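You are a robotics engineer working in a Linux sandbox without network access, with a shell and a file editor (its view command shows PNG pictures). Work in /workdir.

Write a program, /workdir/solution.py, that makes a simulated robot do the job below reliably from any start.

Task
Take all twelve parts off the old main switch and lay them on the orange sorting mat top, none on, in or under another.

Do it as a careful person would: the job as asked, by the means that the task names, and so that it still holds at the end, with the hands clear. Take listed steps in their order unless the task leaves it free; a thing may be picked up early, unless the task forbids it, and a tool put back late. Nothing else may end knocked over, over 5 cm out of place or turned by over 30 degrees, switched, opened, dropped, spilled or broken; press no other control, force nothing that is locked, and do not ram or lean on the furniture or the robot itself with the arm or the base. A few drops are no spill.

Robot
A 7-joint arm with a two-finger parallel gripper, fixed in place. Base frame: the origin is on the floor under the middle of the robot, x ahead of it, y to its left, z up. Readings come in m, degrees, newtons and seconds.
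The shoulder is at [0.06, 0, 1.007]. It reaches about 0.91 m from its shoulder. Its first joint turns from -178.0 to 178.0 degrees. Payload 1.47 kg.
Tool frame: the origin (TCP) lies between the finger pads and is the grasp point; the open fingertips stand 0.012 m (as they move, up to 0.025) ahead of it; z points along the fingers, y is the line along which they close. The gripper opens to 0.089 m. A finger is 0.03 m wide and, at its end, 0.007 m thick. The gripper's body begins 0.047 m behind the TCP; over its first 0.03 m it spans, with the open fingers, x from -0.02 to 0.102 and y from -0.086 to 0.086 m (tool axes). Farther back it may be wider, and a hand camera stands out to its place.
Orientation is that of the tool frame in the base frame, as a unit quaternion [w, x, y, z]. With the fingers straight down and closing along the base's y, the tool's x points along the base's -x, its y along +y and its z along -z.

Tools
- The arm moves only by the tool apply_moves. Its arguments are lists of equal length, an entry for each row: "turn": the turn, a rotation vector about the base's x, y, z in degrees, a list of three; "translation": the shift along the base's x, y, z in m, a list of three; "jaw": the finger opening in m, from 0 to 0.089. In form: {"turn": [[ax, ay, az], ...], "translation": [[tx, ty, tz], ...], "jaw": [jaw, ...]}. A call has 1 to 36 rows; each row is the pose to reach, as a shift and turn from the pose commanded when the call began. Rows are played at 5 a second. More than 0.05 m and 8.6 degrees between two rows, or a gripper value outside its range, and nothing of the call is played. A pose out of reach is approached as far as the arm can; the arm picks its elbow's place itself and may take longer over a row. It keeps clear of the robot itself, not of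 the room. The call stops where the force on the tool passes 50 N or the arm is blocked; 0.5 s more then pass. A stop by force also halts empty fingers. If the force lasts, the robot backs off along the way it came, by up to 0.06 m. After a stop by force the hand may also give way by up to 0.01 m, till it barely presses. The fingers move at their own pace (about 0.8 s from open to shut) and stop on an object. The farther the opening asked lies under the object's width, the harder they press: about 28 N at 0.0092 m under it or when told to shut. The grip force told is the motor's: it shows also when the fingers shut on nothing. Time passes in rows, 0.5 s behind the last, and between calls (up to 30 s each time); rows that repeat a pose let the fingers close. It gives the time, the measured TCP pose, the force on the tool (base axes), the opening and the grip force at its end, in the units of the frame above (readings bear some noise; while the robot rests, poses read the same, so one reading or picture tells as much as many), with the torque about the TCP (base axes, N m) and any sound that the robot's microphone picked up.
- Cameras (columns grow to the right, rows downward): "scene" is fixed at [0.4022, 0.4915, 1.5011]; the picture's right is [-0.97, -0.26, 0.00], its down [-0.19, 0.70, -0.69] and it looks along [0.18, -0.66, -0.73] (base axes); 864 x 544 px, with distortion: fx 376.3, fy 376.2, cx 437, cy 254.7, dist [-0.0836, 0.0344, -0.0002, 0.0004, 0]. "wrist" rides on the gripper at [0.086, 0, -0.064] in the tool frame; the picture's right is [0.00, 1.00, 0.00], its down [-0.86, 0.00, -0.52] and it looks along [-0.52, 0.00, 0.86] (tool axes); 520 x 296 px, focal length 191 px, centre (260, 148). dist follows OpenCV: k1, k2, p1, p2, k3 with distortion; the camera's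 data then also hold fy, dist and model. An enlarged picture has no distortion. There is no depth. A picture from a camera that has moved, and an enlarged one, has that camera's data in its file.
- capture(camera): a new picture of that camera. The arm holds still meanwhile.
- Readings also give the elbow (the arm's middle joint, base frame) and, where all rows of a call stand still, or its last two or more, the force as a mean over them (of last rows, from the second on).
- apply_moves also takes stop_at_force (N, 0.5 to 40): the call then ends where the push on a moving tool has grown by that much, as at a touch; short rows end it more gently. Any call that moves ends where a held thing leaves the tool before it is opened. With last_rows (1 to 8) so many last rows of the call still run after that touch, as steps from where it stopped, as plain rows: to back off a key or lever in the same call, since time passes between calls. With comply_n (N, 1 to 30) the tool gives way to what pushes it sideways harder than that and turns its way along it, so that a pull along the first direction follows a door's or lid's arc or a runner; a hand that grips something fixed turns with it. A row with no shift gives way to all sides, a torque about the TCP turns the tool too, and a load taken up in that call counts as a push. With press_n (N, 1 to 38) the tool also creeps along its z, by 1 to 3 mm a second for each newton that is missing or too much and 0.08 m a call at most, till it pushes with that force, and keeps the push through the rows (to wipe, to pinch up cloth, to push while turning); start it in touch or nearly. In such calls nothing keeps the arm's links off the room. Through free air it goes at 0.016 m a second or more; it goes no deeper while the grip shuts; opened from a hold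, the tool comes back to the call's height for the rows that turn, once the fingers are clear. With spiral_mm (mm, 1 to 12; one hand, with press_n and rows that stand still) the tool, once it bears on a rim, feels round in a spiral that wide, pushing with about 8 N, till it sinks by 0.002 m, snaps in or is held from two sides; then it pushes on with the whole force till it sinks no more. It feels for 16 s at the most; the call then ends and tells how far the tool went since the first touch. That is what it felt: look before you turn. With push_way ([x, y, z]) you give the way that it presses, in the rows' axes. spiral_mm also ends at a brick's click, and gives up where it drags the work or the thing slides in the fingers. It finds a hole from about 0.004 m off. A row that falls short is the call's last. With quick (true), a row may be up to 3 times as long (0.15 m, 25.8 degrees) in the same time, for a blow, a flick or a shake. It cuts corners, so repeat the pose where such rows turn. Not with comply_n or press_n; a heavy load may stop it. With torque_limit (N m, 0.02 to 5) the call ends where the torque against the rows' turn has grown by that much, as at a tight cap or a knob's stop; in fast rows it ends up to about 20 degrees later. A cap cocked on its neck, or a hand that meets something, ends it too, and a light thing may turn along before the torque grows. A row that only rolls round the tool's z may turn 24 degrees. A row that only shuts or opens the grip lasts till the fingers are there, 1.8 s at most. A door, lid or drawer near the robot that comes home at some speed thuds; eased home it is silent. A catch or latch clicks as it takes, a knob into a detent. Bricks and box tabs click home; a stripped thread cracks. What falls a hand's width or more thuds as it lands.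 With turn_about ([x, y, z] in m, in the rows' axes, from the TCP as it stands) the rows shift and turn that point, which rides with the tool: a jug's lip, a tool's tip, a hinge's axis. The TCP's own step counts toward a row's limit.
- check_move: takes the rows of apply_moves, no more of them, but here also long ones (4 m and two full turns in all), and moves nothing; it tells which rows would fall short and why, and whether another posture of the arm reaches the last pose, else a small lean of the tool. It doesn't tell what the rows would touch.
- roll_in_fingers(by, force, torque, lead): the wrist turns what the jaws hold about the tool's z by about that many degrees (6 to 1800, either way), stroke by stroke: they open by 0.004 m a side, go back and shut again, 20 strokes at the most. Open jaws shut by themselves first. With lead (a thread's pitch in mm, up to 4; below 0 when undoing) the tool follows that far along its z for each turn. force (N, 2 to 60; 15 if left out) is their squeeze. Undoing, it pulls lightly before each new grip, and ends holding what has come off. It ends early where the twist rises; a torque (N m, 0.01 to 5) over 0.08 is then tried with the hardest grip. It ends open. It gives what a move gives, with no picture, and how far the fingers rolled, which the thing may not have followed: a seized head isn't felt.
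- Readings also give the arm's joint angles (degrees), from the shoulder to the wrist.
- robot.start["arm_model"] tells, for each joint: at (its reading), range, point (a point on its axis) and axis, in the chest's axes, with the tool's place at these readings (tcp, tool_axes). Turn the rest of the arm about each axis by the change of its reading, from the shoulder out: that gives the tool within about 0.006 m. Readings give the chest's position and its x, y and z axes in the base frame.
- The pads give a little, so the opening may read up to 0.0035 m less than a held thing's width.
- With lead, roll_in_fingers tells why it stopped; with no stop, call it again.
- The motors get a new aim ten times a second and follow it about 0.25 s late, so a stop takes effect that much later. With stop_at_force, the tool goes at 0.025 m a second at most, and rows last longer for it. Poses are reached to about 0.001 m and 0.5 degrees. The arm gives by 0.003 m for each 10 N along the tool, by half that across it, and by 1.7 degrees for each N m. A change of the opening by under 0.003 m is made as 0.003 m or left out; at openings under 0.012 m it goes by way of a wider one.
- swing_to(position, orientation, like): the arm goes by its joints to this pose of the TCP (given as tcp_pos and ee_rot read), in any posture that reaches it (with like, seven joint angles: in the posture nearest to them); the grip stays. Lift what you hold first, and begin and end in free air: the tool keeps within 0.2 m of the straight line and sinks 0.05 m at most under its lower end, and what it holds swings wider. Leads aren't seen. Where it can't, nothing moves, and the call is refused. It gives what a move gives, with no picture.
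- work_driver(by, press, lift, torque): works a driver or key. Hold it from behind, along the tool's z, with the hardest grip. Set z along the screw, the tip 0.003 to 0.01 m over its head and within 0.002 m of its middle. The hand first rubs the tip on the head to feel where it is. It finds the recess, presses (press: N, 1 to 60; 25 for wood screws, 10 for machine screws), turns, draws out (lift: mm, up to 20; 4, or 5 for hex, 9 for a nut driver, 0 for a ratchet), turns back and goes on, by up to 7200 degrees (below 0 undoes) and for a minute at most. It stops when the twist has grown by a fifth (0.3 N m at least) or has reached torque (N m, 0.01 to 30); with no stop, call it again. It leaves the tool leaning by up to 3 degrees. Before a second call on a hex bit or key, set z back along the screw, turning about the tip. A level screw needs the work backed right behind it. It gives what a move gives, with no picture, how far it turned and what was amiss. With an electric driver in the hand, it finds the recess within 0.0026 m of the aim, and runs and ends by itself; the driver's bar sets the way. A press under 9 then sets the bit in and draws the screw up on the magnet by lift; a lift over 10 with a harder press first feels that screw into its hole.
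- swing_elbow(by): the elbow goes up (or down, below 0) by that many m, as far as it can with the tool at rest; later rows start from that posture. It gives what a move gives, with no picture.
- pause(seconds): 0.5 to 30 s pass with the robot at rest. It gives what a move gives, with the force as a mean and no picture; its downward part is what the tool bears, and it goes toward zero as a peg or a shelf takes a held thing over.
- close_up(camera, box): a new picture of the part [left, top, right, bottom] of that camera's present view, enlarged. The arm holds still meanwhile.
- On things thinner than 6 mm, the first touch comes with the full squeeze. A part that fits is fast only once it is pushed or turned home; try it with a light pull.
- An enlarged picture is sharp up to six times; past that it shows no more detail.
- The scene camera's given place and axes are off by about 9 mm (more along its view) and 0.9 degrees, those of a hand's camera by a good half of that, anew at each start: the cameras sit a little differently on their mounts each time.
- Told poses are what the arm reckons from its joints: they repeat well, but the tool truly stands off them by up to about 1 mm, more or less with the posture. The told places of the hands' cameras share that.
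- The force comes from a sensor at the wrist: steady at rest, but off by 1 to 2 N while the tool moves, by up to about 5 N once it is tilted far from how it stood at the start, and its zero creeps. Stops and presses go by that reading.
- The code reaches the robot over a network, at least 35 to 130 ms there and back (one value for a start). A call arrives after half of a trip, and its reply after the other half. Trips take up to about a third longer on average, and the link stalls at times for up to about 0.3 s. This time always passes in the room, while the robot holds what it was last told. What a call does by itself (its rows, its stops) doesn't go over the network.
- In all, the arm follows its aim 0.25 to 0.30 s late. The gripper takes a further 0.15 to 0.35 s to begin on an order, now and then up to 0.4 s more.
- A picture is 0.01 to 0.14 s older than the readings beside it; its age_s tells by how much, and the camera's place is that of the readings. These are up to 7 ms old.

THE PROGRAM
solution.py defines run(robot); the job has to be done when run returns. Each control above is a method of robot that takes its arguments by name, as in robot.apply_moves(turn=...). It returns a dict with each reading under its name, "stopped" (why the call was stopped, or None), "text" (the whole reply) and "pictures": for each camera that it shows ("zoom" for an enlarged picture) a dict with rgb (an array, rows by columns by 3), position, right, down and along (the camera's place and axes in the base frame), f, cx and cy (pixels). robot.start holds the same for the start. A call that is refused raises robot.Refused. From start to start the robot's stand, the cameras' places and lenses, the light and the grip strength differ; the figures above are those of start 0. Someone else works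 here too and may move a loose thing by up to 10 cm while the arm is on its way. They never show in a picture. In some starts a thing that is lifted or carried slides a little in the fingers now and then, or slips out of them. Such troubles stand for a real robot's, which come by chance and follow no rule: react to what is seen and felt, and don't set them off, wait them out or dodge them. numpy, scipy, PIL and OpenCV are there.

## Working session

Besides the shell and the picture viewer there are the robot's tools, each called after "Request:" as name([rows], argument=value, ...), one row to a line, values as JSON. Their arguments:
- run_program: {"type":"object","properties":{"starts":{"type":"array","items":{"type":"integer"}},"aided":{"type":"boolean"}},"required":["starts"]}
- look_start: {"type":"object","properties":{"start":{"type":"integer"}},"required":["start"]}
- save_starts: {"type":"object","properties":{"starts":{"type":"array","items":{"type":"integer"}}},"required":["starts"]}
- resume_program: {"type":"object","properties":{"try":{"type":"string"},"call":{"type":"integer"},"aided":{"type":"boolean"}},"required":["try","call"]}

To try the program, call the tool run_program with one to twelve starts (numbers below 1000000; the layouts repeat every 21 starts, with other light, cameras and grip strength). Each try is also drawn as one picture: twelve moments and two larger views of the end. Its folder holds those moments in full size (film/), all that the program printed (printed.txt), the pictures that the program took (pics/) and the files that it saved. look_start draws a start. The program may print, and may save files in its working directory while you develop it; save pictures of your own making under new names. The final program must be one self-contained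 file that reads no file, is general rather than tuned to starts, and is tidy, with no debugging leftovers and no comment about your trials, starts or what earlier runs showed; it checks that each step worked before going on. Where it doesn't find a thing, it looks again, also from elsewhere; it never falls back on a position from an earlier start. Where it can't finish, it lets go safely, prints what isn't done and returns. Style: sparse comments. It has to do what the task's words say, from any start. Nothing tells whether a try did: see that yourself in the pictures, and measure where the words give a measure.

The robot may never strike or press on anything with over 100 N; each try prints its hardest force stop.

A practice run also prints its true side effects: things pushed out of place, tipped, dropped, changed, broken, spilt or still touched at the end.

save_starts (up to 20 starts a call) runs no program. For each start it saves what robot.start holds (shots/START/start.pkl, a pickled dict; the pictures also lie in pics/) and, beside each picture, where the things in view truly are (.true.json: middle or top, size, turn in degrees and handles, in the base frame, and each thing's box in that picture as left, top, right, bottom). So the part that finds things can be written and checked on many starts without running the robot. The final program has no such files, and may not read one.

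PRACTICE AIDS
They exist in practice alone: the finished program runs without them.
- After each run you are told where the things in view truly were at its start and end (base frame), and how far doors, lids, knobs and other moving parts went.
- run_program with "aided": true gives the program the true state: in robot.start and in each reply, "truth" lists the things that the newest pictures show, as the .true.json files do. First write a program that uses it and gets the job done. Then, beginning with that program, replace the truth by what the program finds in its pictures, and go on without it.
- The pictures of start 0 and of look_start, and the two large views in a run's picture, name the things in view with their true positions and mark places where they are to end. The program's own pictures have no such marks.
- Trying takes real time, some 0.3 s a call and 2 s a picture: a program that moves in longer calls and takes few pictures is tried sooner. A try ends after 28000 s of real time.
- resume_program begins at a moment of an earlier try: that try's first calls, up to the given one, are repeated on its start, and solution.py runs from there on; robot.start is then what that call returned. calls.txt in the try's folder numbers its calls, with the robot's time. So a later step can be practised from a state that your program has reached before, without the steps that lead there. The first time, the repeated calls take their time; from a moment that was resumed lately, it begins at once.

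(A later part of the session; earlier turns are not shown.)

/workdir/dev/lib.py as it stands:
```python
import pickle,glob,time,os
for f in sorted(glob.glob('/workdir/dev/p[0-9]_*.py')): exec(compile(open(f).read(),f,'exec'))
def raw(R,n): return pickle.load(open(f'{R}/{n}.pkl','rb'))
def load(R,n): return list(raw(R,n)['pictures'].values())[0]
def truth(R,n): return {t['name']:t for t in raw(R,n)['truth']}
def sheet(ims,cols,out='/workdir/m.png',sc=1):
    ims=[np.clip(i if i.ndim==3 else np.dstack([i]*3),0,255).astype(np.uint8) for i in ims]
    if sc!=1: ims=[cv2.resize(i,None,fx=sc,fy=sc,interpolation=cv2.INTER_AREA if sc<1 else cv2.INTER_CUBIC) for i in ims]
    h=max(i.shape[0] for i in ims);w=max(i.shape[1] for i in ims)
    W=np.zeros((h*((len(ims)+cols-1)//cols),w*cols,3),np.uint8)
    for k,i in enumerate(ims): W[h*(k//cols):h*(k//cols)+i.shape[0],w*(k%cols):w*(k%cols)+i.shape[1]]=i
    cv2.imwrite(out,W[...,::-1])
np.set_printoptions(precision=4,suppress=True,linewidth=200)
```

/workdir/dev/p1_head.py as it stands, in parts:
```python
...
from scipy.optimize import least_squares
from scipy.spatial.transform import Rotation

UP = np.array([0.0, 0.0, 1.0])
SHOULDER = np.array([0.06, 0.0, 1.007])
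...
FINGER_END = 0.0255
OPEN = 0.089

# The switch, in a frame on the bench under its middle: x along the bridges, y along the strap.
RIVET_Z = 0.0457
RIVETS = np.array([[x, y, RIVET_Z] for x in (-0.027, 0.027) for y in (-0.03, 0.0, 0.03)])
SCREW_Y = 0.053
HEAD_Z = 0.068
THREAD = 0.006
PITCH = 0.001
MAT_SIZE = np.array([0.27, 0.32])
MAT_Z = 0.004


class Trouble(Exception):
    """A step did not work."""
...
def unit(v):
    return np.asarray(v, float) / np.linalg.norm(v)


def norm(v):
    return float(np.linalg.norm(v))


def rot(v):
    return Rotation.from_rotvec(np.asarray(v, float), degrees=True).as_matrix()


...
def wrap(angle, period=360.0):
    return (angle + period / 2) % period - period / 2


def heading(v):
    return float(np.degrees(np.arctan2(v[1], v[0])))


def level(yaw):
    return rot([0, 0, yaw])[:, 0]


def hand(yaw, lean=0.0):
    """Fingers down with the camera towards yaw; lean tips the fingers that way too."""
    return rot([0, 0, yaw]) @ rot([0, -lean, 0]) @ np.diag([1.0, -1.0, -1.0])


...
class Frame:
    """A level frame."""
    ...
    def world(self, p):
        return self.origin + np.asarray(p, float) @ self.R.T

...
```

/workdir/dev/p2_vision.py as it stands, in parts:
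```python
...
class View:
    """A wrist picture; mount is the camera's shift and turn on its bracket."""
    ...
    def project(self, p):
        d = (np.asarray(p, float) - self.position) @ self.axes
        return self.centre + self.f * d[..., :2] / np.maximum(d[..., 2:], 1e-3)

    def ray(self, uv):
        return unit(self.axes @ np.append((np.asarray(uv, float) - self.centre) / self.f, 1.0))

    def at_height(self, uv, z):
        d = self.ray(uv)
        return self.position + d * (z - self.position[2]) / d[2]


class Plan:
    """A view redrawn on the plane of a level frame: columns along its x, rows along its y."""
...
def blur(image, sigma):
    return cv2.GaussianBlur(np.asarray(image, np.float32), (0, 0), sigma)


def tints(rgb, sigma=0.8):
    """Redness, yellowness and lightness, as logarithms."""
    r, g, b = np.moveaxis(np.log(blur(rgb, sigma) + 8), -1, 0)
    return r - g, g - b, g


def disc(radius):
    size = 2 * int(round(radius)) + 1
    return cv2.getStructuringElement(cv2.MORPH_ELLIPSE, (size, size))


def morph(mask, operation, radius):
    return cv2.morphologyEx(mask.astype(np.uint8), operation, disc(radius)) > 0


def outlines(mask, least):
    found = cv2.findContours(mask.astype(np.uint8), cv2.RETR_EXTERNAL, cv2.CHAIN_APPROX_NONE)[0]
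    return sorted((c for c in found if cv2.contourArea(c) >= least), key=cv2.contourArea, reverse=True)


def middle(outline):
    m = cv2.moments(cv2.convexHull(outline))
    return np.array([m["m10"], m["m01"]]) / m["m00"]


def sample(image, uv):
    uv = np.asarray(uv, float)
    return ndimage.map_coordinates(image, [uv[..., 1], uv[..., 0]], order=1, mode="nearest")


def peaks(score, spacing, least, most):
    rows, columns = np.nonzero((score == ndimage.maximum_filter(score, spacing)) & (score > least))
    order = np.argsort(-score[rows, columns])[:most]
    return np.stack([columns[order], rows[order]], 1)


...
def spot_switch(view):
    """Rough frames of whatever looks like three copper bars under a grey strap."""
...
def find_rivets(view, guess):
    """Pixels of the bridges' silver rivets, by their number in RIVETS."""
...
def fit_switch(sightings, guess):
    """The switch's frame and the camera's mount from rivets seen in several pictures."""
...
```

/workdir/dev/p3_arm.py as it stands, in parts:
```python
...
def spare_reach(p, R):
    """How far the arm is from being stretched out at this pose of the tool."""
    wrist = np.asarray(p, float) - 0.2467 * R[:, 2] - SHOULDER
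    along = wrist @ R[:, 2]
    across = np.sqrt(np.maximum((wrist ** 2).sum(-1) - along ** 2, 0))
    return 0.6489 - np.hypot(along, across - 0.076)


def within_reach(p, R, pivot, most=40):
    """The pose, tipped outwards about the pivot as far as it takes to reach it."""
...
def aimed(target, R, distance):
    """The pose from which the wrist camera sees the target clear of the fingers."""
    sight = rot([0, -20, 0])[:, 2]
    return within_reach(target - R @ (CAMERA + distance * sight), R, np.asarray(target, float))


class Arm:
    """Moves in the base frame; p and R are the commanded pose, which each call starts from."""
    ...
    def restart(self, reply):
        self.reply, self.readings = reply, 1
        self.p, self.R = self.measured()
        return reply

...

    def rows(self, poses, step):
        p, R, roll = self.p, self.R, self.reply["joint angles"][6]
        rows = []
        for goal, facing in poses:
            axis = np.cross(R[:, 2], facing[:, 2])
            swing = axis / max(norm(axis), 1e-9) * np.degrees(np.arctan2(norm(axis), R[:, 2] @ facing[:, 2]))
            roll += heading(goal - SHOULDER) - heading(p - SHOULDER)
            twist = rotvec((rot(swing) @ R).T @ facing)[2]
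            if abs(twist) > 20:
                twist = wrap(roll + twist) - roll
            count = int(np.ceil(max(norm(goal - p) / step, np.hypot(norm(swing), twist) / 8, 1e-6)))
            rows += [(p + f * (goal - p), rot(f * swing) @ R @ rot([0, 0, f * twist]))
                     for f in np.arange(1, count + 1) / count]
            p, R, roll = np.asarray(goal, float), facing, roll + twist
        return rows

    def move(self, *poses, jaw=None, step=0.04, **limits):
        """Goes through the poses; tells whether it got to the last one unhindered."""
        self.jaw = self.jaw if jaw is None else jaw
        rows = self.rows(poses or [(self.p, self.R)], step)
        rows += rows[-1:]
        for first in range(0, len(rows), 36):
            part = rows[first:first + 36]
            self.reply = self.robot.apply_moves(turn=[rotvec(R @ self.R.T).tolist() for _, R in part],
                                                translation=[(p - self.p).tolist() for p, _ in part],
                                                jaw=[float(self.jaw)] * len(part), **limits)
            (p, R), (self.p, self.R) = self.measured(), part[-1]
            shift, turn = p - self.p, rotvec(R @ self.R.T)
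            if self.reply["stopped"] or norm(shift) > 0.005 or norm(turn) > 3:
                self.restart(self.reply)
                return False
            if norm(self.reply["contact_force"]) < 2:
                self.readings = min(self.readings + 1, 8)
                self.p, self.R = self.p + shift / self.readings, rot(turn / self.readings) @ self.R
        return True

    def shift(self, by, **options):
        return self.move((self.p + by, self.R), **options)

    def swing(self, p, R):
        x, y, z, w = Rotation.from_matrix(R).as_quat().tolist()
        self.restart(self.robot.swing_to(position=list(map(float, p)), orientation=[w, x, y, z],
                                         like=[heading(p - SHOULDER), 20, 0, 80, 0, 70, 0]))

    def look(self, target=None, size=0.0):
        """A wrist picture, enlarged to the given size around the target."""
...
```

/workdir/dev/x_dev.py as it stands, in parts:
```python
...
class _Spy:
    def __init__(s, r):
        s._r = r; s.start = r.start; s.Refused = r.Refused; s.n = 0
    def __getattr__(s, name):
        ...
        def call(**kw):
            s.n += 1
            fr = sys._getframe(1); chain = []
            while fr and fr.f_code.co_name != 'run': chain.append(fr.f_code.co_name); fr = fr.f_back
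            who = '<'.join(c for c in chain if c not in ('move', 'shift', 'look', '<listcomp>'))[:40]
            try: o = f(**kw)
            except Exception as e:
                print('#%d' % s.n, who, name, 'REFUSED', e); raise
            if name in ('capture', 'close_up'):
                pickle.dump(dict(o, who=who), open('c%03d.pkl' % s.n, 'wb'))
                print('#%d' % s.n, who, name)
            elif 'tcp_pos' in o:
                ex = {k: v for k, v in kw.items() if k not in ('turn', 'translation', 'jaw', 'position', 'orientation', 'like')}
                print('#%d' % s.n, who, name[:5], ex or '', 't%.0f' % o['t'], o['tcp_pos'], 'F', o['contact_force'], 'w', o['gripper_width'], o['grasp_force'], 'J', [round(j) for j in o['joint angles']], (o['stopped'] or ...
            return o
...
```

View /workdir/m.png

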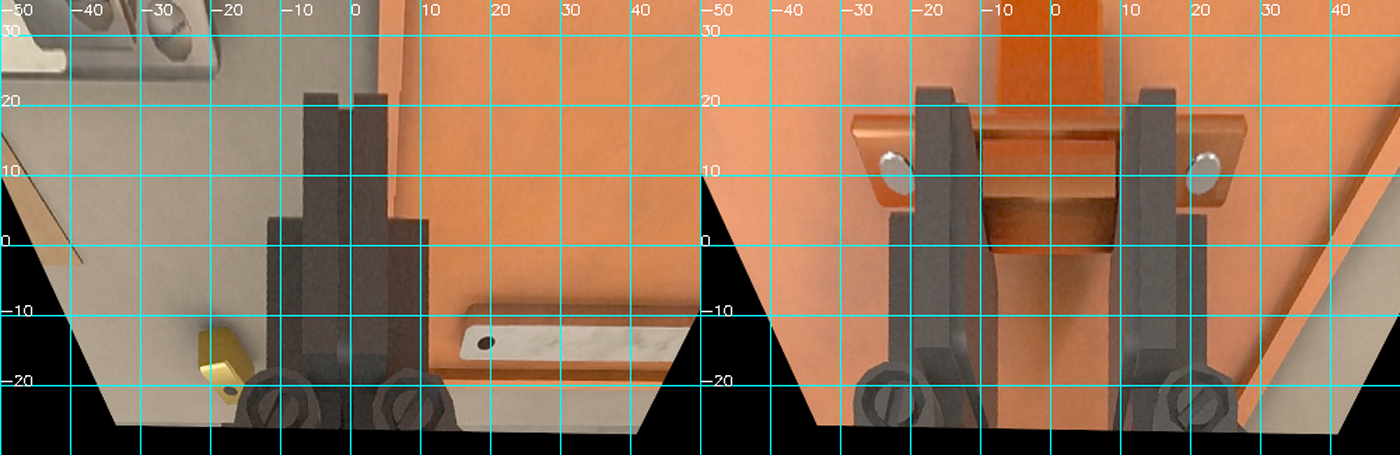

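```bash
cd /workdir; cat > dev/p4_model.py <<'EOF'
# ---------------------------------------------------------------- the parts and their surroundings

def lattice(*ticks):
    return np.stack(np.meshgrid(*ticks, indexing="ij"), -1).reshape(-1, len(ticks))


class Shape:
    """A stack of blocks or discs, each (x, y, z size, height of its middle), as patches of its surface."""

    def __init__(self, name, metal, spacing, pieces, turned=False, top_heavy=False):
        self.name, self.metal, self.turned, self.top_heavy = name, metal, turned, top_heavy
        self.pieces = np.array(pieces)
        self.points, self.facets = self.surface(spacing)
        self.skin = self.surface(0.0008)[0]
        self.radius = float(np.linalg.norm(self.points, axis=1).max())

    def surface(self, spacing):
        points, facets = [], []
        for (*size, z), axis, sign in itertools.product(self.pieces, range(3), (-1, 1)):
            counts = np.ceil(np.array(size) / spacing).astype(int)
            ticks = [np.linspace(-s / 2, s / 2, n + 1) for s, n in zip(size, counts)]
            shares = [np.r_[0.5, np.ones(n - 1), 0.5] * s / n for s, n in zip(size, counts)]
            ticks[axis], shares[axis] = [sign * size[axis] / 2], [1.0]
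            p, area, normal = lattice(*ticks), lattice(*shares).prod(1)[:, None], sign * np.eye(3)[axis]
            if self.turned:
                outward = p * [1, 1, 0] / np.maximum(np.hypot(p[:, :1], p[:, 1:2]), 1e-9)
                p = outward * abs(p[:, :2]).max(1, keepdims=True) + p * UP
                area, normal = area * np.pi / 4, outward if axis < 2 else normal
            p = p + z * UP
            probe = (p + 1e-4 * normal)[:, None] - self.pieces[:, 3:] * UP
            exposed = ~(abs(probe) < self.pieces[:, :3] / 2 + 1e-6).all(-1).any(-1)
            points.append(p[exposed])
            facets.append((area * normal)[exposed])
        return np.concatenate(points), np.concatenate(facets)


SCREW = Shape("screw", "steel", 0.0016, [(0.011, 0.011, 0.004, 0.008), (0.005, 0.005, 0.016, -0.002)],
              turned=True, top_heavy=True)
STRAP = Shape("strap", "steel", 0.004, [(0.016, 0.124, 0.008, 0)])
BRIDGE = Shape("bridge", "copper", 0.0035, [(0.024, 0.009, 0.010, 0.0125), (0.066, 0.012, 0.003, 0.006),
                                            (0.017, 0.009, 0.022, -0.0065)], top_heavy=True)
TERMINAL = Shape("terminal", "brass", 0.0028, [(0.016, 0.014, 0.022, 0)])

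# Where the parts sit in the switch, from the top layer down.
SEATS = [(SCREW, (0, y, 0.058)) for y in (-0.053, 0.053)] + [(STRAP, (0, 0, 0.060))]
SEATS += [(BRIDGE, (0, y, 0.0375)) for y in (-0.03, 0, 0.03)]
SEATS += [(TERMINAL, (x, y, 0.031)) for y in (-0.03, 0, 0.03) for x in (-0.027, 0.027)]

# The emptied switch as (x, y, half length, half width, height): plate, body, clamps, posts, pockets.
FIXTURE = [(0, 0, 0.060, 0.085, 0.008), (0, 0, 0.042, 0.063, 0.030)]
FIXTURE += [(x, y, 0.008, 0.008, 0.033) for x in (-0.03, 0.03) for y in (-0.067, 0.067)]
FIXTURE += [(0, y, 0.0095, 0.0085, 0.056) for y in (-0.053, 0.053)]
FIXTURE += [(x, y, 0.0085, 0.0075, 0.020) for x in (-0.027, 0.027) for y in (-0.03, 0, 0.03)]
FIXTURE += [(0, y, 0.0095, 0.005, 0.020) for y in (-0.03, 0, 0.03)]

SEATED, LOOSE, LOST, LAID = "still in the switch", "lying astray", "not found", "on the mat"


class Part:
    def __init__(self, shape, p, R):
        self.shape, self.p, self.R = shape, p, R
        self.seat, self.state, self.failures = (p, R), SEATED, 0

    def skin(self, pose=None):
        p, R = pose or (self.p, self.R)
        return p + self.shape.skin @ R.T

    def gap(self, other):
        """The distance between two parts as seen from above."""
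        return float(cKDTree(self.skin()[::3, :2]).query(other.skin()[::3, :2])[0].min())


class Relief:
    """A value, mostly a height, for each square millimetre of the bench."""
    STEP = 0.001

    def __init__(self, corner, values):
        self.corner, self.values = np.asarray(corner[:2], np.float32), np.array(values, np.float32)

    def index(self, points):
        cells = ((points[..., :2] - self.corner) / self.STEP + 0.5).astype(np.int32)
        return cells[..., 1].clip(0, len(self.values) - 1), cells[..., 0].clip(0, len(self.values[0]) - 1)

    def at(self, points):
        return self.values[self.index(points)]

    def surface(self):
        rows, columns = np.indices(self.values.shape) * self.STEP
        return np.stack([self.corner[0] + columns, self.corner[1] + rows, self.values], -1)

    def lift(self, points):
        """How far the points have to rise to lie on top."""
        return (self.at(points) - points[..., 2]).max(-1)

    def bearing(self, parts):
        relief = Relief(self.corner, self.values)
        for part in parts:
            np.maximum.at(relief.values, self.index(part.skin()), part.skin()[:, 2])
        return relief

    def widened(self, margin):
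        spread = cv2.dilate if margin > 0 else cv2.erode
        return Relief(self.corner, spread(self.values, disc(abs(margin) / self.STEP)))

    def shade(self, eye):
        """The height under which things are hidden from the eye."""
        shade, (u, v) = self.values.copy(), (eye[:2] - self.corner) / self.STEP
        for t in np.linspace(0.06, 0.87, 60) ** 2:
            between = cv2.warpAffine(self.values, np.array([[1 - t, 0, t * u], [0, 1 - t, t * v]]),
                                     shade.shape[::-1], flags=cv2.WARP_INVERSE_MAP | cv2.INTER_NEAREST)
            np.maximum(shade, (between - float(t * eye[2])) / float(1 - t), out=shade)
        return Relief(self.corner, shade)


EOF
cat > dev/p5_search.py <<'EOF'
# ---------------------------------------------------------------- finding parts again

def silhouette(view, clouds, margin):
    mask = np.zeros(view.rgb.shape[:2], np.uint8)
    for cloud in clouds:
        u, v = np.round(view.project(cloud)[view.shows(cloud)]).astype(int).T
        mask[v, u] = 1
    return morph(morph(mask, cv2.MORPH_CLOSE, 2), cv2.MORPH_DILATE, margin)


class Comparison:
    """A view beside the one taken from the same place before the work began."""

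    def __init__(self, view, before, ground):
        self.view = view
        rows, columns = view.rgb.shape[:2]
        corners = np.float32([[0, 0], [columns, 0], [columns, rows], [0, rows]])
        places = np.array([view.at_height(uv, ground[2] + 0.015) for uv in corners])
        warp = cv2.getPerspectiveTransform(before.project(places).astype(np.float32), corners)
        old = cv2.warpPerspective(before.rgb, warp, (columns, rows), borderMode=cv2.BORDER_REPLICATE)
        self.now, self.then = np.dstack(tints(view.rgb)), np.dstack(tints(old))
        self.now -= np.median(self.now - self.then, (0, 1))
        self.scale = view.f / ((ground - view.position) @ view.axes[:, 2])
        above, below = self.now - cv2.dilate(self.then, disc(1)), cv2.erode(self.then, disc(1)) - self.now
        self.change = np.linalg.norm(np.maximum(np.maximum(above * [2, 2, 1], below * [2, 2, 0.6]), 0), axis=-1)

    def evidence(self, metal, vacated, known):
        """For each pixel, from -1 to 1, whether it shows that metal where there was none."""
        red, yellow = self.now[..., 0], self.now[..., 1]
        colour = {"brass": (yellow - 1.2 * red - 0.27) / 0.12,
                  "copper": np.minimum(red - 0.25, 0.2 + red - yellow) / 0.15,
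                  "steel": (0.22 - red - yellow) / 0.1}[metal]
        fresh = np.minimum((self.change - 0.09) / 0.06, (self.change - 0.09) / 0.25)
        score = np.where((self.then[..., 0] > 0.45) | (metal == "steel"), fresh, np.minimum(3 * fresh, colour))
        score = np.where(silhouette(self.view, vacated, 0.003 * self.scale), colour, score).clip(-1, 1)
        score = np.where(silhouette(self.view, known, 0.002 * self.scale), np.minimum(score, -0.1), score)
        return np.where(score < 0, 0.6 * score, score).astype(np.float32)


class Search:
    """Finds the pose in which a shape, resting on the relief, best explains the evidence."""

    def __init__(self, shape, relief, clues):
        self.shape, self.ground, self.clues = shape, relief.widened(-0.001), clues
        self.random = np.random.default_rng(0)

    def readings(self, points):
        for view, evidence, shade in self.clues:
            uv = (view.project(points) + 0.5).astype(np.int32)
            seen = view.covers(uv) & (points[..., 2] > shade.at(points) - 0.002)
            yield view, seen, seen * evidence[uv[..., 1] * seen, uv[..., 0] * seen]

    def likely_places(self):
        points = self.ground.surface()[::2, ::2] + 0.005 * UP
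        count, total = np.sum([(seen, value) for _, seen, value in self.readings(points)], 0)
        heat = blur(np.maximum(total / (count + 1), 0), self.shape.radius / 0.006)
        return [points[v, u] for u, v in peaks(heat, 11, 0.01, 4)]

    def rate(self, p, R):
        points = p[:, None] + self.shape.points @ R.transpose(0, 2, 1)
        rise = self.ground.lift(points)[:, None] * UP
        p, points = p + rise, points + rise[:, None]
        gain, shown = np.zeros(len(p)), np.zeros(len(p))
        for view, seen, value in self.readings(points):
            area = np.maximum(unit(view.position - p[0]) @ R @ self.shape.facets.T, 0)
            gain, shown = gain + (area * value).sum(1), shown + (area * seen).sum(1)
        return p, gain, gain / (shown + 0.5e-4)

    def around(self, place, hints=()):
        """The best pose near the place, and how well it fits, from -1 to 1."""
        count, spread = 1200, 0.4 * self.shape.radius
        flat = Rotation.create_group("O").as_matrix()[self.random.integers(24, size=count)]
        tilt = self.random.normal(0, 25, (count, 3)) * self.random.integers(2, size=(count, 1))
        R = rot(self.random.uniform(0, 360, (count, 1)) * UP) @ rot(tilt) @ flat
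        p = place + self.random.normal(0, spread, (count, 3))
        for k, hint in enumerate(hints):
            p[k], R[k] = hint
        for scale, kept in zip(np.geomspace(0.6, 0.03, 12), np.geomspace(60, 6, 12).astype(int)):
            p, gain, fit = self.rate(p, R)
            order = np.argsort(-gain + 8 * abs(gain.max()) * p[:, 2])[:kept]
            best = p[order[0]], R[order[0]], fit[order[0]]
            parents = np.resize(order, 400)
            jitter = scale * (np.arange(400) >= kept)[:, None] * self.random.uniform(0.2, 1, (400, 1))
            p = p[parents] + jitter * self.random.normal(0, 0.008, (400, 3))
            R = rot(jitter * self.random.normal(0, 0.6 / self.shape.radius, (400, 3))
                    * self.random.integers(2, size=(400, 3))) @ R[parents]
        return best


EOF
cat > dev/p6_plan.py <<'EOF'
# ---------------------------------------------------------------- planning

def finger_end(opening):
    return np.interp(opening, [0.025, 0.04, 0.06, OPEN], [FINGER_END, 0.0245, 0.0213, 0.0125])


# One finger, from the middle of its pad's end, and the underside of the gripper's body, from the TCP.
FINGER = np.concatenate([lattice(np.linspace(-half, half, 8), np.linspace(0, thick, 4), [-back])
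                         for half, thick, back in ((0.012, 0.007, 0), (0.012, 0.007, 0.008), (0.013, 0.013, 0.017),
                                                   (0.015, 0.014, 0.028), (0.02, 0.025, 0.039))])
BODY = np.concatenate([lattice(np.linspace(-0.02, 0.102, 10), np.linspace(-0.086, 0.086, 13), [-0.047]),
                       lattice(np.linspace(-0.07, 0.11, 10), np.linspace(-0.07, 0.07, 8), [-0.12])])


def fingers(opening):
    one = FINGER + [0, opening / 2, finger_end(opening)]
    return np.concatenate([one, one * [1, -1, 1]])


def wrist_roll(p, R):
    return abs(wrap(heading(R[:, 0]) - heading(p - SHOULDER)))


def closing_lines(part):
    axes = list(part.R.T)
    if part.shape.turned:
        across = heading(axes[2]) + 90
        axes = [axes[2]] + [level(across + k) for k in ((0, 45, 90, 135) if abs(axes[2][2]) > 0.8 else (0,))]
    lines = [unit(a * [1, 1, 0]) for a in axes if abs(a[2]) < 0.75]
    return lines + [a for a in axes if 0.15 < abs(a[2]) < 0.65]


def grips_along(part, R, reliefs):
    """Rated grips with the tool turned as R: (score, TCP, width, opening)."""
    points, facets = part.shape.points @ part.R.T @ R, part.shape.facets @ part.R.T @ R
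    low, high = points.min(0), points.max(0)
    reach = np.ceil(max(-low[0], high[0]) / 0.003) + 3
    tips = lattice(np.arange(-reach, reach + 1) * 0.003, [0.0], np.arange(high[2], low[2] + 0.002, -0.0007)[-45:])
    x, z = (points[:, k] - tips[:, k, None] for k in (0, 2))
    between = (abs(x) < 0.0135) & (z < 0.0005)
    sides = np.array([np.where(between, sign * points[:, 1], -1).max(1) for sign in (-1, 1)])
    width, tips[:, 1] = sides.sum(0), (sides[1] - sides[0]) / 2
    areas, centres = [], []
    for sign, side in zip((-1, 1), sides):
        touching = (abs(x) < 0.0105) & (z < -0.001) & (sign * points[:, 1] > side[:, None] - 0.0015)
        patch = touching * np.maximum(sign * facets[:, 1], 0)
        areas.append(patch.sum(1))
        centres.append(patch @ points / np.maximum(areas[-1], 1e-12)[:, None])
    area, centre = np.min(areas, 0), np.mean(centres, 0)
    skew = np.linalg.norm((centres[1] - centres[0])[:, ::2], axis=1) / np.maximum(width, 0.001)
    score = (1500 * np.minimum(tips[:, 2] - centre[:, 2], 0.007) + 600 * np.minimum(np.sqrt(area), 0.008)
             - 500 * abs(centre[:, 0] - tips[:, 0]) - 200 * abs(centre[:, 0]) - 8 * skew - 50 * width)
    usable = (area > 2e-6) & (width > 0.004) & (width < 0.075) & (skew < 0.8)
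    tips, width, score = tips[usable], width[usable], score[usable]
    one = FINGER + width[:, None, None] * [0, 0.5, 0]
    for margin, relief in reliefs.items():
        play = margin + 0.0015
        swept = np.concatenate([one, one + [0, play, 0]], 1)
        swept = part.p + (np.concatenate([swept, swept * [1, -1, 1]], 1) + tips[:, None]) @ R.T
        free = np.flatnonzero(relief.lift(swept) < -0.0007)
        if len(free):
            k = free[score[free].argmax()]
            tcp = part.p + R @ (tips[k] - finger_end(width[k]) * UP)
            yield score[k] + 120 * np.sqrt(margin), tcp, width[k], width[k] + 2 * play


def plan_grip(part, relief, random):
    """The best grip as (TCP, orientation, width, opening); after failures the choice is varied."""
    reliefs = {margin: relief.widened(margin) for margin in (0.0, 0.001, 0.002, 0.004)}
    roomy, grips = relief.widened(0.012), []
    for line, lean in itertools.product(closing_lines(part), (0, -6, 6, -15, 15, -30, 30, -45, 45)):
        down = unit(line * line[2] - UP)
        facing = np.stack([np.cross(line, down), line, down], 1) @ rot([0, lean, 0])
        tilt = np.degrees(np.arccos(min(-facing[2, 2], 1)))
        for (score, p, width, opening), R in itertools.product(grips_along(part, facing, reliefs),
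                                                               (facing, facing * [-1, -1, 1])):
            if spare_reach(p + 0.02 * UP, R) > 0.002 and roomy.lift(p + BODY @ R.T) < -0.008 \
                    and wrist_roll(p, R) < 150:
                score += random.normal(0, 1.5 * min(part.failures, 2)) - 0.15 * tilt - 0.01 * wrist_roll(p, R)
                grips.append((score, p, R, width, opening))
    if not grips:
        raise Trouble(f"no room to grip the {part.shape.name}")
    return max(grips, key=lambda grip: grip[0])[1:]


def plan_rest(part, p, R, opening, mat, room, source):
    """The tool's pose that sets the part down with room around it, far side of the mat first."""
    load = (part.p + part.shape.points @ part.R.T - p) @ R
    spots = mat.world(lattice(*[np.arange(-size / 2, size / 2, 0.006) for size in MAT_SIZE], [0.0]))
    standing = part.shape.top_heavy and abs(part.R[2, 2]) > 0.85
    if standing and (part.shape.turned or abs(part.R[:, 0] @ R[:, 1]) > 0.85):
        leans = [35 - np.degrees(np.arcsin(R[2, 0]))]
    else:
        leans = [0, 8, 16]
    rests = []
    for (k, lean), yaw in itertools.product(enumerate(leans), range(-135, 91, 45)):
        turn = wrap(mat.yaw + yaw - heading(R[:, 0]))
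        facing = rot(turn * UP) @ R @ rot([0, lean, 0])
        cloud = np.concatenate([load, fingers(opening)]) @ facing.T
        foot = (R.T @ (part.p - p)) @ facing.T * [1, 1, 0] + cloud[:, 2].min() * UP
        low = cloud[cloud[:, 2] < foot[2] + 0.028] - foot
        outline = np.unique(np.round(low[:, :2] / 0.004), axis=0) * 0.004
        clearance = room.at(spots[:, None, :2] + outline).min(1)
        score = (60 * np.minimum(clearance, 0.018) + np.linalg.norm(spots - source, axis=1)
                 - 0.15 * k - 0.08 * (yaw % 90 != 0) - 0.0005 * abs(turn))
        score[(spare_reach(spots - foot + 0.04 * UP, facing) < 0.004) | (clearance < 0.003)] = -np.inf
        rests.append((score.max(), spots[score.argmax()] - foot, facing))
    score, *pose = max(rests, key=lambda rest: rest[0])
    if score == -np.inf:
        raise Trouble(f"no room on the mat for the {part.shape.name}")
    return tuple(pose), load


def low_path(rows, load, opening, relief):
    """The rows, raised or lowered so that the load passes closely over whatever is in the way."""
    relief, cloud = relief.widened(0.012), np.concatenate([load, fingers(opening), BODY])
    places = np.array([p for p, _ in rows])
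    needed = np.array([p[2] + relief.lift(p + cloud @ R.T) + 0.009 for p, R in rows])
    apart = abs(np.arange(len(rows))[:, None] - np.arange(len(rows)))
    places[:, 2] = (needed - 0.012 * np.maximum(apart - 1, 0)).max(1)
    return [within_reach(p, R, p + R @ load.mean(0)) for p, (_, R) in zip(places, rows)]


EOF
cat > dev/p7_job.py <<'EOF'
# ---------------------------------------------------------------- the job

# Camera stations as (hand's yaw, lean, distance, sideways offset).
SWITCH_STATIONS = [(0, 20, 0.38, (-0.02, 0, 0)), (60, 10, 0.32, (-0.05, 0.09, 0)), (-90, 12, 0.25, (-0.13, 0, 0)),
                   (0, -5, 0.22, (0, 0, 0)), (0, 18, 0.2, (0, -0.12, 0))]
MAT_STATIONS = [(0, 14, 0.36, (-0.02, -0.14, 0)), (0, 16, 0.42, (0, 0, 0))]
LOOKOUTS = [(0.56, 0.0), (0.5, -0.25), (0.5, 0.25), (0.64, 0.0), (0.42, 0.0)]


class Job:
    def __init__(self, robot):
        self.robot, self.arm = robot, Arm(robot)
        self.random = np.random.default_rng(0)
        self.parts, self.stations = [], []
        self.switch = self.mat = self.fixture = self.clutter = None

    # ---- getting to know the bench

    def travel(self, goal, jaw=None):
        """Up, across and down."""
        arm = self.arm
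        height = max(arm.p[2], goal[0][2], self.switch.origin[2] + 0.125)
        corners = [(np.r_[p[:2], height], R) for p, R in ((arm.p, arm.R), goal)]
        for _ in range(2):
            if arm.p[2] < height - 0.01:
                arm.move(within_reach(*corners[0], corners[0][0]))
            if arm.move(within_reach(*corners[1], corners[1][0]), goal, jaw=jaw):
                return
        raise Trouble("the arm could not get there: " + str(arm.reply["stopped"]))

    def find_switch(self):
        arm = self.arm
        arm.shift(max(1.12 - arm.p[2], 0) * UP)
        for x, y in LOOKOUTS:
            arm.swing(np.array([x, y, 1.15]), hand(0, 20))
            survey = arm.look()
            for self.switch in spot_switch(survey):
                if self.measure_switch():
                    return View(survey.picture, arm.mount)
                self.travel((np.array([x, y, 1.15]), hand(0, 20)))
        raise Trouble("the switch was not found")

    def measure_switch(self):
        """Looks at the rivets from all stations, which also shows how the camera sits."""
        arm, sightings, self.stations = self.arm, [], []
        for yaw, lean, distance, offset in SWITCH_STATIONS:
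            top = self.switch.world([0, 0, RIVET_Z])
            pose = aimed(top + offset, hand(yaw, lean), distance)
            self.travel(pose)
            view = self.add_station(pose, top - 0.015 * UP, (0.17, 0.42))
            rivets = find_rivets(view, self.switch)
            if rivets:
                sightings.append((view.picture, rivets))
                self.switch, arm.mount, error = fit_switch(sightings, self.switch)
            elif not sightings:
                return False
        return len(sightings) >= 3 and error < 1.5

    def add_station(self, pose, target, sizes):
        views = [self.arm.look(target, size) for size in sizes]
        self.stations.append((pose, target, [(size, view.picture) for size, view in zip(sizes, views)]))
        return views[0]

    def find_mat(self, survey):
        z = self.switch.origin[2] + MAT_Z
        found = find_mat(survey, z)
        for x, y in LOOKOUTS:
            if found:
                self.travel(aimed(found[0].origin, hand(0, 16), 0.42))
                found = find_mat(self.arm.look(), z)
                if found and found[1]:
                    break
            else:
                self.travel((np.array([x, y, 1.15]), hand(0, 20)))
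                found = find_mat(self.arm.look(), z)
        else:
            raise Trouble("the sorting mat was not found")
        self.mat = found[0]
        for yaw, lean, distance, offset in MAT_STATIONS:
            pose = aimed(self.mat.origin + offset, hand(yaw, lean), distance)
            self.travel(pose)
            self.add_station(pose, self.mat.origin, (0.32,))

    def map_bench(self, survey):
        bench = self.switch.origin[2]
        self.fixture = Relief((self.switch.origin + self.mat.origin) / 2 - [0.3, 0.5, 0], np.full((1000, 650), bench))
        cells = self.fixture.surface()
        beyond = (abs(self.mat.local(cells)[..., :2]) - MAT_SIZE / 2).max(-1)
        self.fixture.values[beyond < 0.005] = bench + RIM_Z
        self.fixture.values[beyond < 0] = bench + MAT_Z
        self.inside = Relief(self.fixture.corner, -beyond)
        local = self.switch.local(cells)[..., :2]
        for x, y, *half, height in FIXTURE:
            self.fixture.values[(abs(local - [x, y]) < half).all(-1)] = bench + height
        for handle in find_handles(survey, bench + DRIVER_Z - 0.01):
            self.fixture.values[np.linalg.norm((cells - handle)[..., :2], axis=-1) < 0.028] = bench + DRIVER_Z
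        self.parts = [Part(shape, self.switch.world(seat), self.switch.R) for shape, seat in SEATS]
        self.clutter = np.zeros(beyond.shape, bool)

    # ---- keeping track of the parts

    def others(self, part):
        return [other for other in self.parts if other is not part and other.state != LOST]

    def compare(self, stations):
        comparisons = []
        for pose, target, pictures in stations:
            self.travel(pose, jaw=OPEN)
            ground = np.r_[target[:2], self.switch.origin[2]]
            comparisons += [Comparison(self.arm.look(target, size), View(before, self.arm.mount), ground)
                            for size, before in pictures]
        return comparisons

    def search(self, part, comparisons):
        relief = self.fixture.bearing(self.others(part))
        vacated = [other.skin(other.seat) for other in self.parts if other.state != SEATED or other is part]
        known = [other.skin() for other in self.others(part)]
        return Search(part.shape, relief, [(c.view, c.evidence(part.shape.metal, vacated, known),
                                            relief.shade(c.view.position)) for c in comparisons])

    def note(self, part, p, R):
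        part.p, part.R = p, R
        clear = self.inside.at(part.skin()).min() > 0.002 and all(
            part.gap(other) > 0.003 for other in self.others(part))
        part.state = LAID if clear else LOOSE

    def check_mat(self):
        """Looks whether everything laid down lies there, and notes what takes up room."""
        top, = self.compare(self.stations[-1:])
        for part in self.parts:
            if part.state == LAID:
                if self.search(part, [top]).rate(part.p[None], part.R[None])[2][0] < 0.05:
                    part.state = LOST
        cells = self.fixture.surface()
        changed = morph(top.change > 0.2, cv2.MORPH_OPEN, 1).astype(np.float32)
        self.clutter = sample(changed, top.view.project(cells)) > 0.5
        return top

    def confirm(self, part):
        p, R, fit = self.search(part, [self.check_mat()]).around(part.p, [(part.p, part.R)])
        if fit > 0.15:
            self.note(part, p, R)

    def look_around(self):
        """Looks from all stations for the parts that are neither seated nor laid down."""
        comparisons = self.compare(self.stations[:-1]) + [self.check_mat()]
        for part in self.parts:
            if part.state in (LOST, LOOSE):
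                search = self.search(part, comparisons)
                hints = [other.seat for other in self.parts if other.shape is part.shape] + [(part.p, part.R)]
                finds = [search.around(place, [h for h in hints if norm((h[0] - place)[:2]) < part.shape.radius])
                         for place in search.likely_places()]
                p, R, fit = max(finds, key=lambda find: find[2], default=(None, None, 0))
                if fit > 0.1:
                    self.note(part, p, R)
                else:
                    part.state = LOST

    # ---- handling

    def feel_down(self, goal, force):
        """Goes to the pose till something is touched; tells how far short it stopped."""
        arm = self.arm
        for _ in range(3):
            start = arm.p
            if arm.move(goal, step=0.003, stop_at_force=force):
                return 0.0
            if arm.reply["contact_force"][2] > 0.7 * force or norm(arm.p - start) < 0.001 \
                    or norm(arm.p - goal[0]) < 0.007:
                break
        return norm(arm.p - goal[0])

    def unscrew(self, part):
        """Rolls the screw out by its head, with the fingertips just over the strap."""
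        arm, foot = self.arm, part.seat[0] + 0.006 * UP
        p, R = within_reach(foot + FINGER_END * UP, hand(self.switch.yaw), foot)
        self.travel((p + 0.015 * UP, R), jaw=0.02)
        short = self.feel_down((p - 0.004 * UP, R), 3)
        if short > 0.007:
            raise Trouble("the fingers did not get round the screw's head")
        p = np.r_[p[:2], arm.p[2] + 0.0006]
        for _ in range(8):
            arm.move((p, arm.R), jaw=0.02, step=0.002)
            reply = arm.restart(self.robot.roll_in_fingers(by=-900, force=25, lead=-1000 * PITCH))
            if reply["grasp_force"] > 5 and 0.007 < arm.width < 0.0125:
                arm.jaw = 0.0
                part.p = part.seat[0] + (THREAD + arm.p[2] - p[2] - 0.001) * UP
                return
            arm.move(jaw=0.02)
        raise Trouble("the screw did not come out")

    def grip(self, part, p, R, width, opening):
        arm, back = self.arm, unit(UP - R[:, 1] * R[2, 1])
        start = p + back * (part.skin()[:, 2].max() + 0.012 - (p + fingers(opening) @ R.T)[:, 2].min())
        self.travel(within_reach(start, R, start), jaw=opening)
        short = self.feel_down((p, R), 4)
        if short > 0.004:
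            raise Trouble(f"the fingers did not get round the {part.shape.name}")
        if short:
            arm.shift(0.0008 * back)
        arm.move(jaw=0.0)
        if arm.width < max(0.0015, width - 0.012):
            arm.move(jaw=opening)
            raise Trouble(f"the grip missed the {part.shape.name}")

    def carry(self, part, rest, load, relief):
        arm = self.arm
        path = low_path([(arm.p, arm.R)] + arm.rows([rest], 0.015), load, arm.width, relief)
        carried = arm.play(arm.rows(path[:1], 0.006) + path[1:])
        if not carried or arm.width < 0.0015:
            raise Trouble(f"the {part.shape.name} did not get to the mat: {arm.reply['stopped']}")
        part.p, part.R = rest[0] + rest[1] @ load.mean(0), rest[1] @ path[0][1].T @ part.R
        self.set_down(rest[0][2] - 0.004)

    def set_down(self, lowest):
        arm = self.arm
        self.feel_down((np.r_[arm.p[:2], lowest], arm.R), 2.5)
        arm.move(jaw=min(arm.width + RELEASE, OPEN))

    def room(self, part):
        taken = self.fixture.bearing(self.others(part)).values > self.fixture.values
        distance = cv2.distanceTransform((~(taken | self.clutter)).astype(np.uint8), cv2.DIST_L2, 5)
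        return Relief(self.fixture.corner, np.minimum(distance * Relief.STEP, self.inside.values))

    def transfer(self, part):
        arm, relief, room = self.arm, self.fixture.bearing(self.others(part)), self.room(part)
        source = self.switch.origin - 0.3 * unit(self.switch.origin * [1, 1, 0])
        if part.shape is SCREW and part.state == SEATED:
            self.unscrew(part)
            rest, load = plan_rest(part, arm.p, arm.R, arm.width + RELEASE, self.mat, room, source)
        else:
            p, R, width, opening = plan_grip(part, relief, self.random)
            rest, load = plan_rest(part, p, R, width + RELEASE, self.mat, room, source)
            self.grip(part, p, R, width, opening)
        part.state = LOST
        self.carry(part, rest, load, relief)
        self.confirm(part)

    def let_go(self):
        """Sets down whatever is held where the hand is."""
        if self.switch and self.arm.jaw == 0 and self.arm.width > 0.0015:
            self.set_down(self.switch.origin[2] + FINGER_END)

    def next_part(self):
        seated = [part for part in self.parts if part.state == SEATED]
        ready = [part for part in self.parts if part.state == LOOSE]
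        ready += [part for k, part in enumerate(seated) if all(part.gap(upper) > 0.002 for upper in seated[:k])]
        return min((part for part in ready if part.failures < 8), key=lambda part: part.failures // 2, default=None)

    def work(self):
        survey = self.find_switch()
        self.find_mat(survey)
        self.map_bench(survey)
        for _ in range(60):
            part = self.next_part()
            if part is None:
                break
            try:
                self.transfer(part)
            except Trouble as trouble:
                print(trouble)
                part.failures += 1
                self.let_go()
            if any(other.state in (LOST, LOOSE) for other in self.parts):
                self.look_around()


def run(robot):
    job = Job(robot)
    try:
        job.work()
    except (Trouble, robot.Refused) as trouble:
        print("Stopped:", trouble)
        job.let_go()
        job.arm.shift(0.1 * UP)
    undone = [f"{part.shape.name} {part.state}" for part in job.parts if part.state != LAID]
    print("Not done: " + ", ".join(undone) if undone else
          "All twelve parts lie on the mat." if job.parts else "Not done: no part was taken off.")
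EOF
python3 - <<'EOF'
import re
s=open('/workdir/dev/p1_head.py').read()
s=s.replace("from scipy.spatial.transform","from scipy.spatial import cKDTree\nfrom scipy.spatial.transform").replace("SCREW_Y = 0.053\nHEAD_Z = 0.068\n","").replace("MAT_Z = 0.004\n","MAT_Z = 0.004\nRIM_Z = 0.010\nDRIVER_Z = 0.215\n").replace("OPEN = 0.089\n","OPEN = 0.089\nRELEASE = 0.014\n")
open('/workdir/dev/p1_head.py','w').write(s)
s=open('/workdir/dev/p2_vision.py').read()
s=s.replace('''    def ray(self, uv):''','''    def covers(self, uv):
        """Which pixels lie in the picture and clear of the open fingers."""
        rows, columns = self.rgb.shape[:2]
        u, v = uv[..., 0], uv[..., 1]
        return (u >= 0) & (u <= columns - 1) & (v >= 0) & (v <= min(rows - 1, self.centre[1] + 0.18 * self.f))

    def ray(self, uv):''')
s=s.rstrip('\n')+'''


def find_handles(view, z):
    """Where a screwdriver's yellow cap stands up to that height."""
    step = 0.001
    plan = Plan(view, Frame([*view.position[:2], z]), (0.3, 0.45), step)
    red, yellow, _ = tints(plan.rgb, 1.0)
    caps = outlines(morph(plan.seen & (yellow - 1.5 * red > 0.27), cv2.MORPH_OPEN, 0.009 / step), 400)
    return [plan.world(middle(cap)) for cap in caps if cv2.contourArea(cap) < 2500]


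'''
open('/workdir/dev/p2_vision.py','w').write(s)
s=open('/workdir/dev/p5_search.py').read()
s=s.replace('''        u, v = np.round(view.project(cloud)[view.shows(cloud)]).astype(int).T
''','''        uv = np.round(view.project(cloud)).astype(int)
        u, v = uv[view.covers(uv)].T
''')
open('/workdir/dev/p5_search.py','w').write(s)
s=open('/workdir/dev/p3_arm.py').read()
s=s.replace('''    def move(self, *poses, jaw=None, step=0.04, **limits):
        """Goes through the poses; tells whether it got to the last one unhindered."""
        self.jaw = self.jaw if jaw is None else jaw
        rows = self.rows(poses or [(self.p, self.R)], step)
        rows += rows[-1:]
''','''    def move(self, *poses, jaw=None, step=0.04, **limits):
        """Goes through the poses; tells whether it got to the last one unhindered."""
        self.jaw = self.jaw if jaw is None else jaw
        rows = self.rows(poses or [(self.p, self.R)], step)
        rows += rows[-1:]
''')
s=s.replace('''np.hypot(norm(swing), twist) / 8, 1e-6)))''','''np.hypot(norm(swing), twist) / turn, 1e-6)))''').replace("def rows(self, poses, step):","def rows(self, poses, step, turn=8.0):")
open('/workdir/dev/p3_arm.py','w').write(s)
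s=open('/workdir/dev/p7_job.py').read()
s=s.replace("arm.play(arm.rows(path[:1], 0.006) + path[1:])","arm.move(*arm.rows(path[:1], 0.006), *path[1:])").replace("arm.rows([rest], 0.015)","arm.rows([rest], 0.015, 7.0)")
open('/workdir/dev/p7_job.py','w').write(s)
EOF
cat > dev/y_dev.py <<'EOF'

import time as _time
DROP = float('@DROP@')
def _wrap(cls, name, after=None, before=None):
    f = getattr(cls, name)
    def g(self, *a, **k):
        if before: before(self, *a, **k)
        r = f(self, *a, **k)
        if after: after(self, r, *a, **k)
        return r
    g.__code__ = g.__code__.replace(co_name='move'); setattr(cls, name, g)
def _state(j):
    return dict(switch=(j.switch.origin, j.switch.yaw), mat=(j.mat.origin, j.mat.yaw), mount=j.arm.mount, n=j.robot.n,
                parts=[(p.p, p.R, p.state, p.failures) for p in j.parts])
def _mapped(j, r, survey):
    print('SWITCH', j.switch.origin, round(j.switch.yaw, 2), j.arm.mount, 'MAT', j.mat.origin, j.mat.yaw, 'tall', (j.fixture.values > 0.9).sum())
    pickle.dump(dict(_state(j), stations=j.stations, survey=survey.picture), open('base.pkl', 'wb'))
_wrap(Job, 'map_bench', after=_mapped)
_wrap(Job, 'look_around', before=lambda j: (print('LOOK', j.robot.n), pickle.dump(_state(j), open('look%03d.pkl' % j.robot.n, 'wb'))))
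_wrap(Job, 'confirm', before=lambda j, p: pickle.dump(dict(_state(j), k=j.parts.index(p)), open('conf%03d.pkl' % j.robot.n, 'wb')))
_wrap(Job, 'transfer', before=lambda j, p: print('PART', j.parts.index(p), p.shape.name, p.state, p.failures))
def _noted(j, r, part, p, R):
    T = [t for t in j.robot.truth if part.shape.name == t['name'].split()[-1]]
    t = min(T, key=lambda t: norm(t['centre'] - p), default=None)
    print('NOTE', j.parts.index(part), part.shape.name, part.state, p, 'tilt %.0f' % np.degrees(np.arccos(abs(R[2, 2]).clip(0, 1))), t and ('err', ((p - t['centre']) * 1e3).round(), t['tilt']))
_wrap(Job, 'note', after=_noted)
_wrap(Job, 'compare', before=lambda j, st: j.robot.truth.clear() if len(st) > 1 or sys._getframe(3).f_code.co_name != 'look_around' else None)
_wrap(Search, 'around', after=lambda s, r, *a: print('  fit', r[0], round(r[2], 2)))
_move = Arm.move
_rng = np.random.default_rng(int(_time.time() * 1e3) % 2 ** 31)
def _dropping(self, *poses, **k):
    if sys._getframe(1).f_code.co_name == 'carry' and len(poses) > 8 and _rng.random() < DROP:
        n = int(_rng.integers(2, min(len(poses), 22)))
        print('DROP at row', n)
        if _move(self, *poses[:n]):
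            _move(self, *poses[n:n + 3], jaw=self.width + 0.006)
        self.reply['stopped'] = 'dev drop'
        return False
    return _move(self, *poses, **k)
if DROP: _dropping.__code__ = _dropping.__code__.replace(co_name='move'); Arm.move = _dropping
EOF
sed -i "s/s.Refused = r.Refused; s.n = 0/s.Refused = r.Refused; s.n = 0; s.truth = []/; s/                print('#%d' % s.n, who, name)$/                s.truth += o.get('truth', [])/" dev/x_dev.py
cat > dev/mk.sh <<'EOF'
#!/bin/bash
cd /workdir
if [ "$1" = final ]; then cat dev/p[0-9]_*.py > solution.py; else cat dev/p[0-9]_*.py dev/x_dev.py dev/y_dev.py | sed "s/@DROP@/${1:-0}/" > solution.py; fi
python3 -c "import solution" && wc -l solution.py
EOF
chmod +x dev/mk.sh; dev/mk.sh 0
cat > dev/t7.py <<'EOF'
from lib import *
class FR: start=pickle.load(open('shots/3/start.pkl','rb'))
ims=[]
for S in [(.73,-.05),(.73,.1),(.58,.1),(.63,-.05)]:
    j=Job(FR); j.switch=Frame([*S,.75]); j.mat=Frame([S[0]-.015,S[1]-.285,.754]); j.map_bench(View(load('runs/011_start3','c003'),np.zeros(6)))
    print((j.fixture.values>0.9).sum())
    while (part:=j.next_part()):
        t=time.time()
        relief,room=j.fixture.bearing(j.others(part)),j.room(part); source = j.switch.origin - 0.3 * unit(j.switch.origin * [1, 1, 0])
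        if part.shape is SCREW: p,R,w,o=part.p+0.0255*UP,hand(170),0.011,0.02
        else: p,R,w,o=plan_grip(part,relief,j.random)
        t1=time.time()-t
        rest,ld=plan_rest(part,p,R,w+RELEASE,j.mat,room,source)
        if S in [(.73,.1),(.73,-.05)]: print(part.shape.name,((j.switch.local(p+R[:,2]*FINGER_END))*1e3).round(1),round(heading(R[:,0])),R[:,2].round(2),round(w,4),round(o,4),'rest',rest[0].round(3),round(heading(rest[1][:,0])),rest[1][2,2].round(2),'%.1f %.1f'%(t1,time.time()-t))
        j.note(part,rest[0]+rest[1]@R.T@(part.p-p),rest[1]@R.T@part.R); assert part.state==LAID
    ims.append(((j.fixture.bearing(j.parts).values-0.75)*8000)[150:800,130:470])
sheet(ims,4)
EOF
python3 dev/t7.py
```

```text
1086 solution.py
2465
screw [  0. -53.  58.] 170 [ 0.  0. -1.] 0.011 0.02 rest [ 0.706 -0.45   0.784] -90 -0.82 0.0 0.1
screw [ 0. 53. 58.] 170 [ 0.  0. -1.] 0.011 0.02 rest [ 0.751 -0.447  0.784] 0 -0.82 0.0 0.1
strap [ 0.  0. 56.] -90 [ 0.  0. -1.] 0.016 0.027 rest [ 0.646 -0.411  0.78 ] -90 -1.0 1.2 1.4
bridge [  0.  -27.   45.9] -90 [ 0.  0. -1.] 0.024 0.035 rest [ 0.73  -0.395  0.797] -90 -0.82 1.9 1.9
bridge [ 0.   0.  31.2] 0 [ 0.  0. -1.] 0.012 0.019 rest [ 0.694 -0.327  0.791] 0 -1.0 1.8 1.9
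bridge [ 0.  27.  45.9] -90 [ 0.  0. -1.] 0.024 0.035 rest [ 0.785 -0.405  0.8  ] 0 -0.82 1.8 1.8
terminal [-27.  -30.   31.2] 0 [ 0.  0. -1.] 0.014 0.021 rest [ 0.718 -0.279  0.791] 0 -1.0 0.9 1.0
terminal [ 27.  -30.   31.2] 0 [ 0.  0. -1.] 0.014 0.021 rest [ 0.736 -0.231  0.791] 0 -1.0 0.9 1.0
terminal [-27.    0.   31.2] -90 [ 0.  0. -1.] 0.016 0.027 rest [ 0.664 -0.291  0.791] -90 -1.0 0.9 1.0
terminal [27.   0.  31.2] -90 [ 0.  0. -1.] 0.016 0.027 rest [ 0.682 -0.237  0.791] -90 -1.0 1.0 1.1
terminal [-27.   30.   31.2] 0 [ 0.  0. -1.] 0.014 0.025 rest [ 0.61  -0.453  0.791] 0 -1.0 0.9 1.0
terminal [27.  30.  31.2] 0 [ 0.  0. -1.] 0.014 0.025 rest [ 0.622 -0.309  0.791] 0 -1.0 1.1 1.2
2465
screw [  0. -53.  58.] 170 [ 0.  0. -1.] 0.011 0.02 rest [ 0.76  -0.3    0.784] -90 -0.82 0.0 0.0
screw [ 0. 53. 58.] 170 [ 0.  0. -1.] 0.011 0.02 rest [ 0.805 -0.297  0.784] 0 -0.82 0.0 0.0
strap [ 0.  -8.4 56.6] -90 [ 0.    0.5  -0.87] 0.016 0.027 rest [ 0.646 -0.282  0.782] -90 -0.87 1.1 1.4
bridge [  0.  -29.7  47.9] -90 [ 0.    0.26 -0.97] 0.024 0.031 rest [ 0.772 -0.244  0.796] -90 -0.82 1.7 1.8
bridge [ 0.  -2.7 48.2] -90 [ 0.    0.5  -0.87] 0.024 0.035 rest [ 0.778 -0.19   0.793] -90 -0.82 1.7 1.7Traceback (most recent call last):
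  File "/workdir/dev/t7.py", line 11, in <module>
    else: p,R,w,o=plan_grip(part,relief,j.random)
                  ~~~~~~~~~^^^^^^^^^^^^^^^^^^^^^^
  File "/workdir/dev/p6_plan.py", line 82, in plan_grip
    raise Trouble(f"no room to grip the {part.shape.name}")
lib.Trouble: no room to grip the bridge
```

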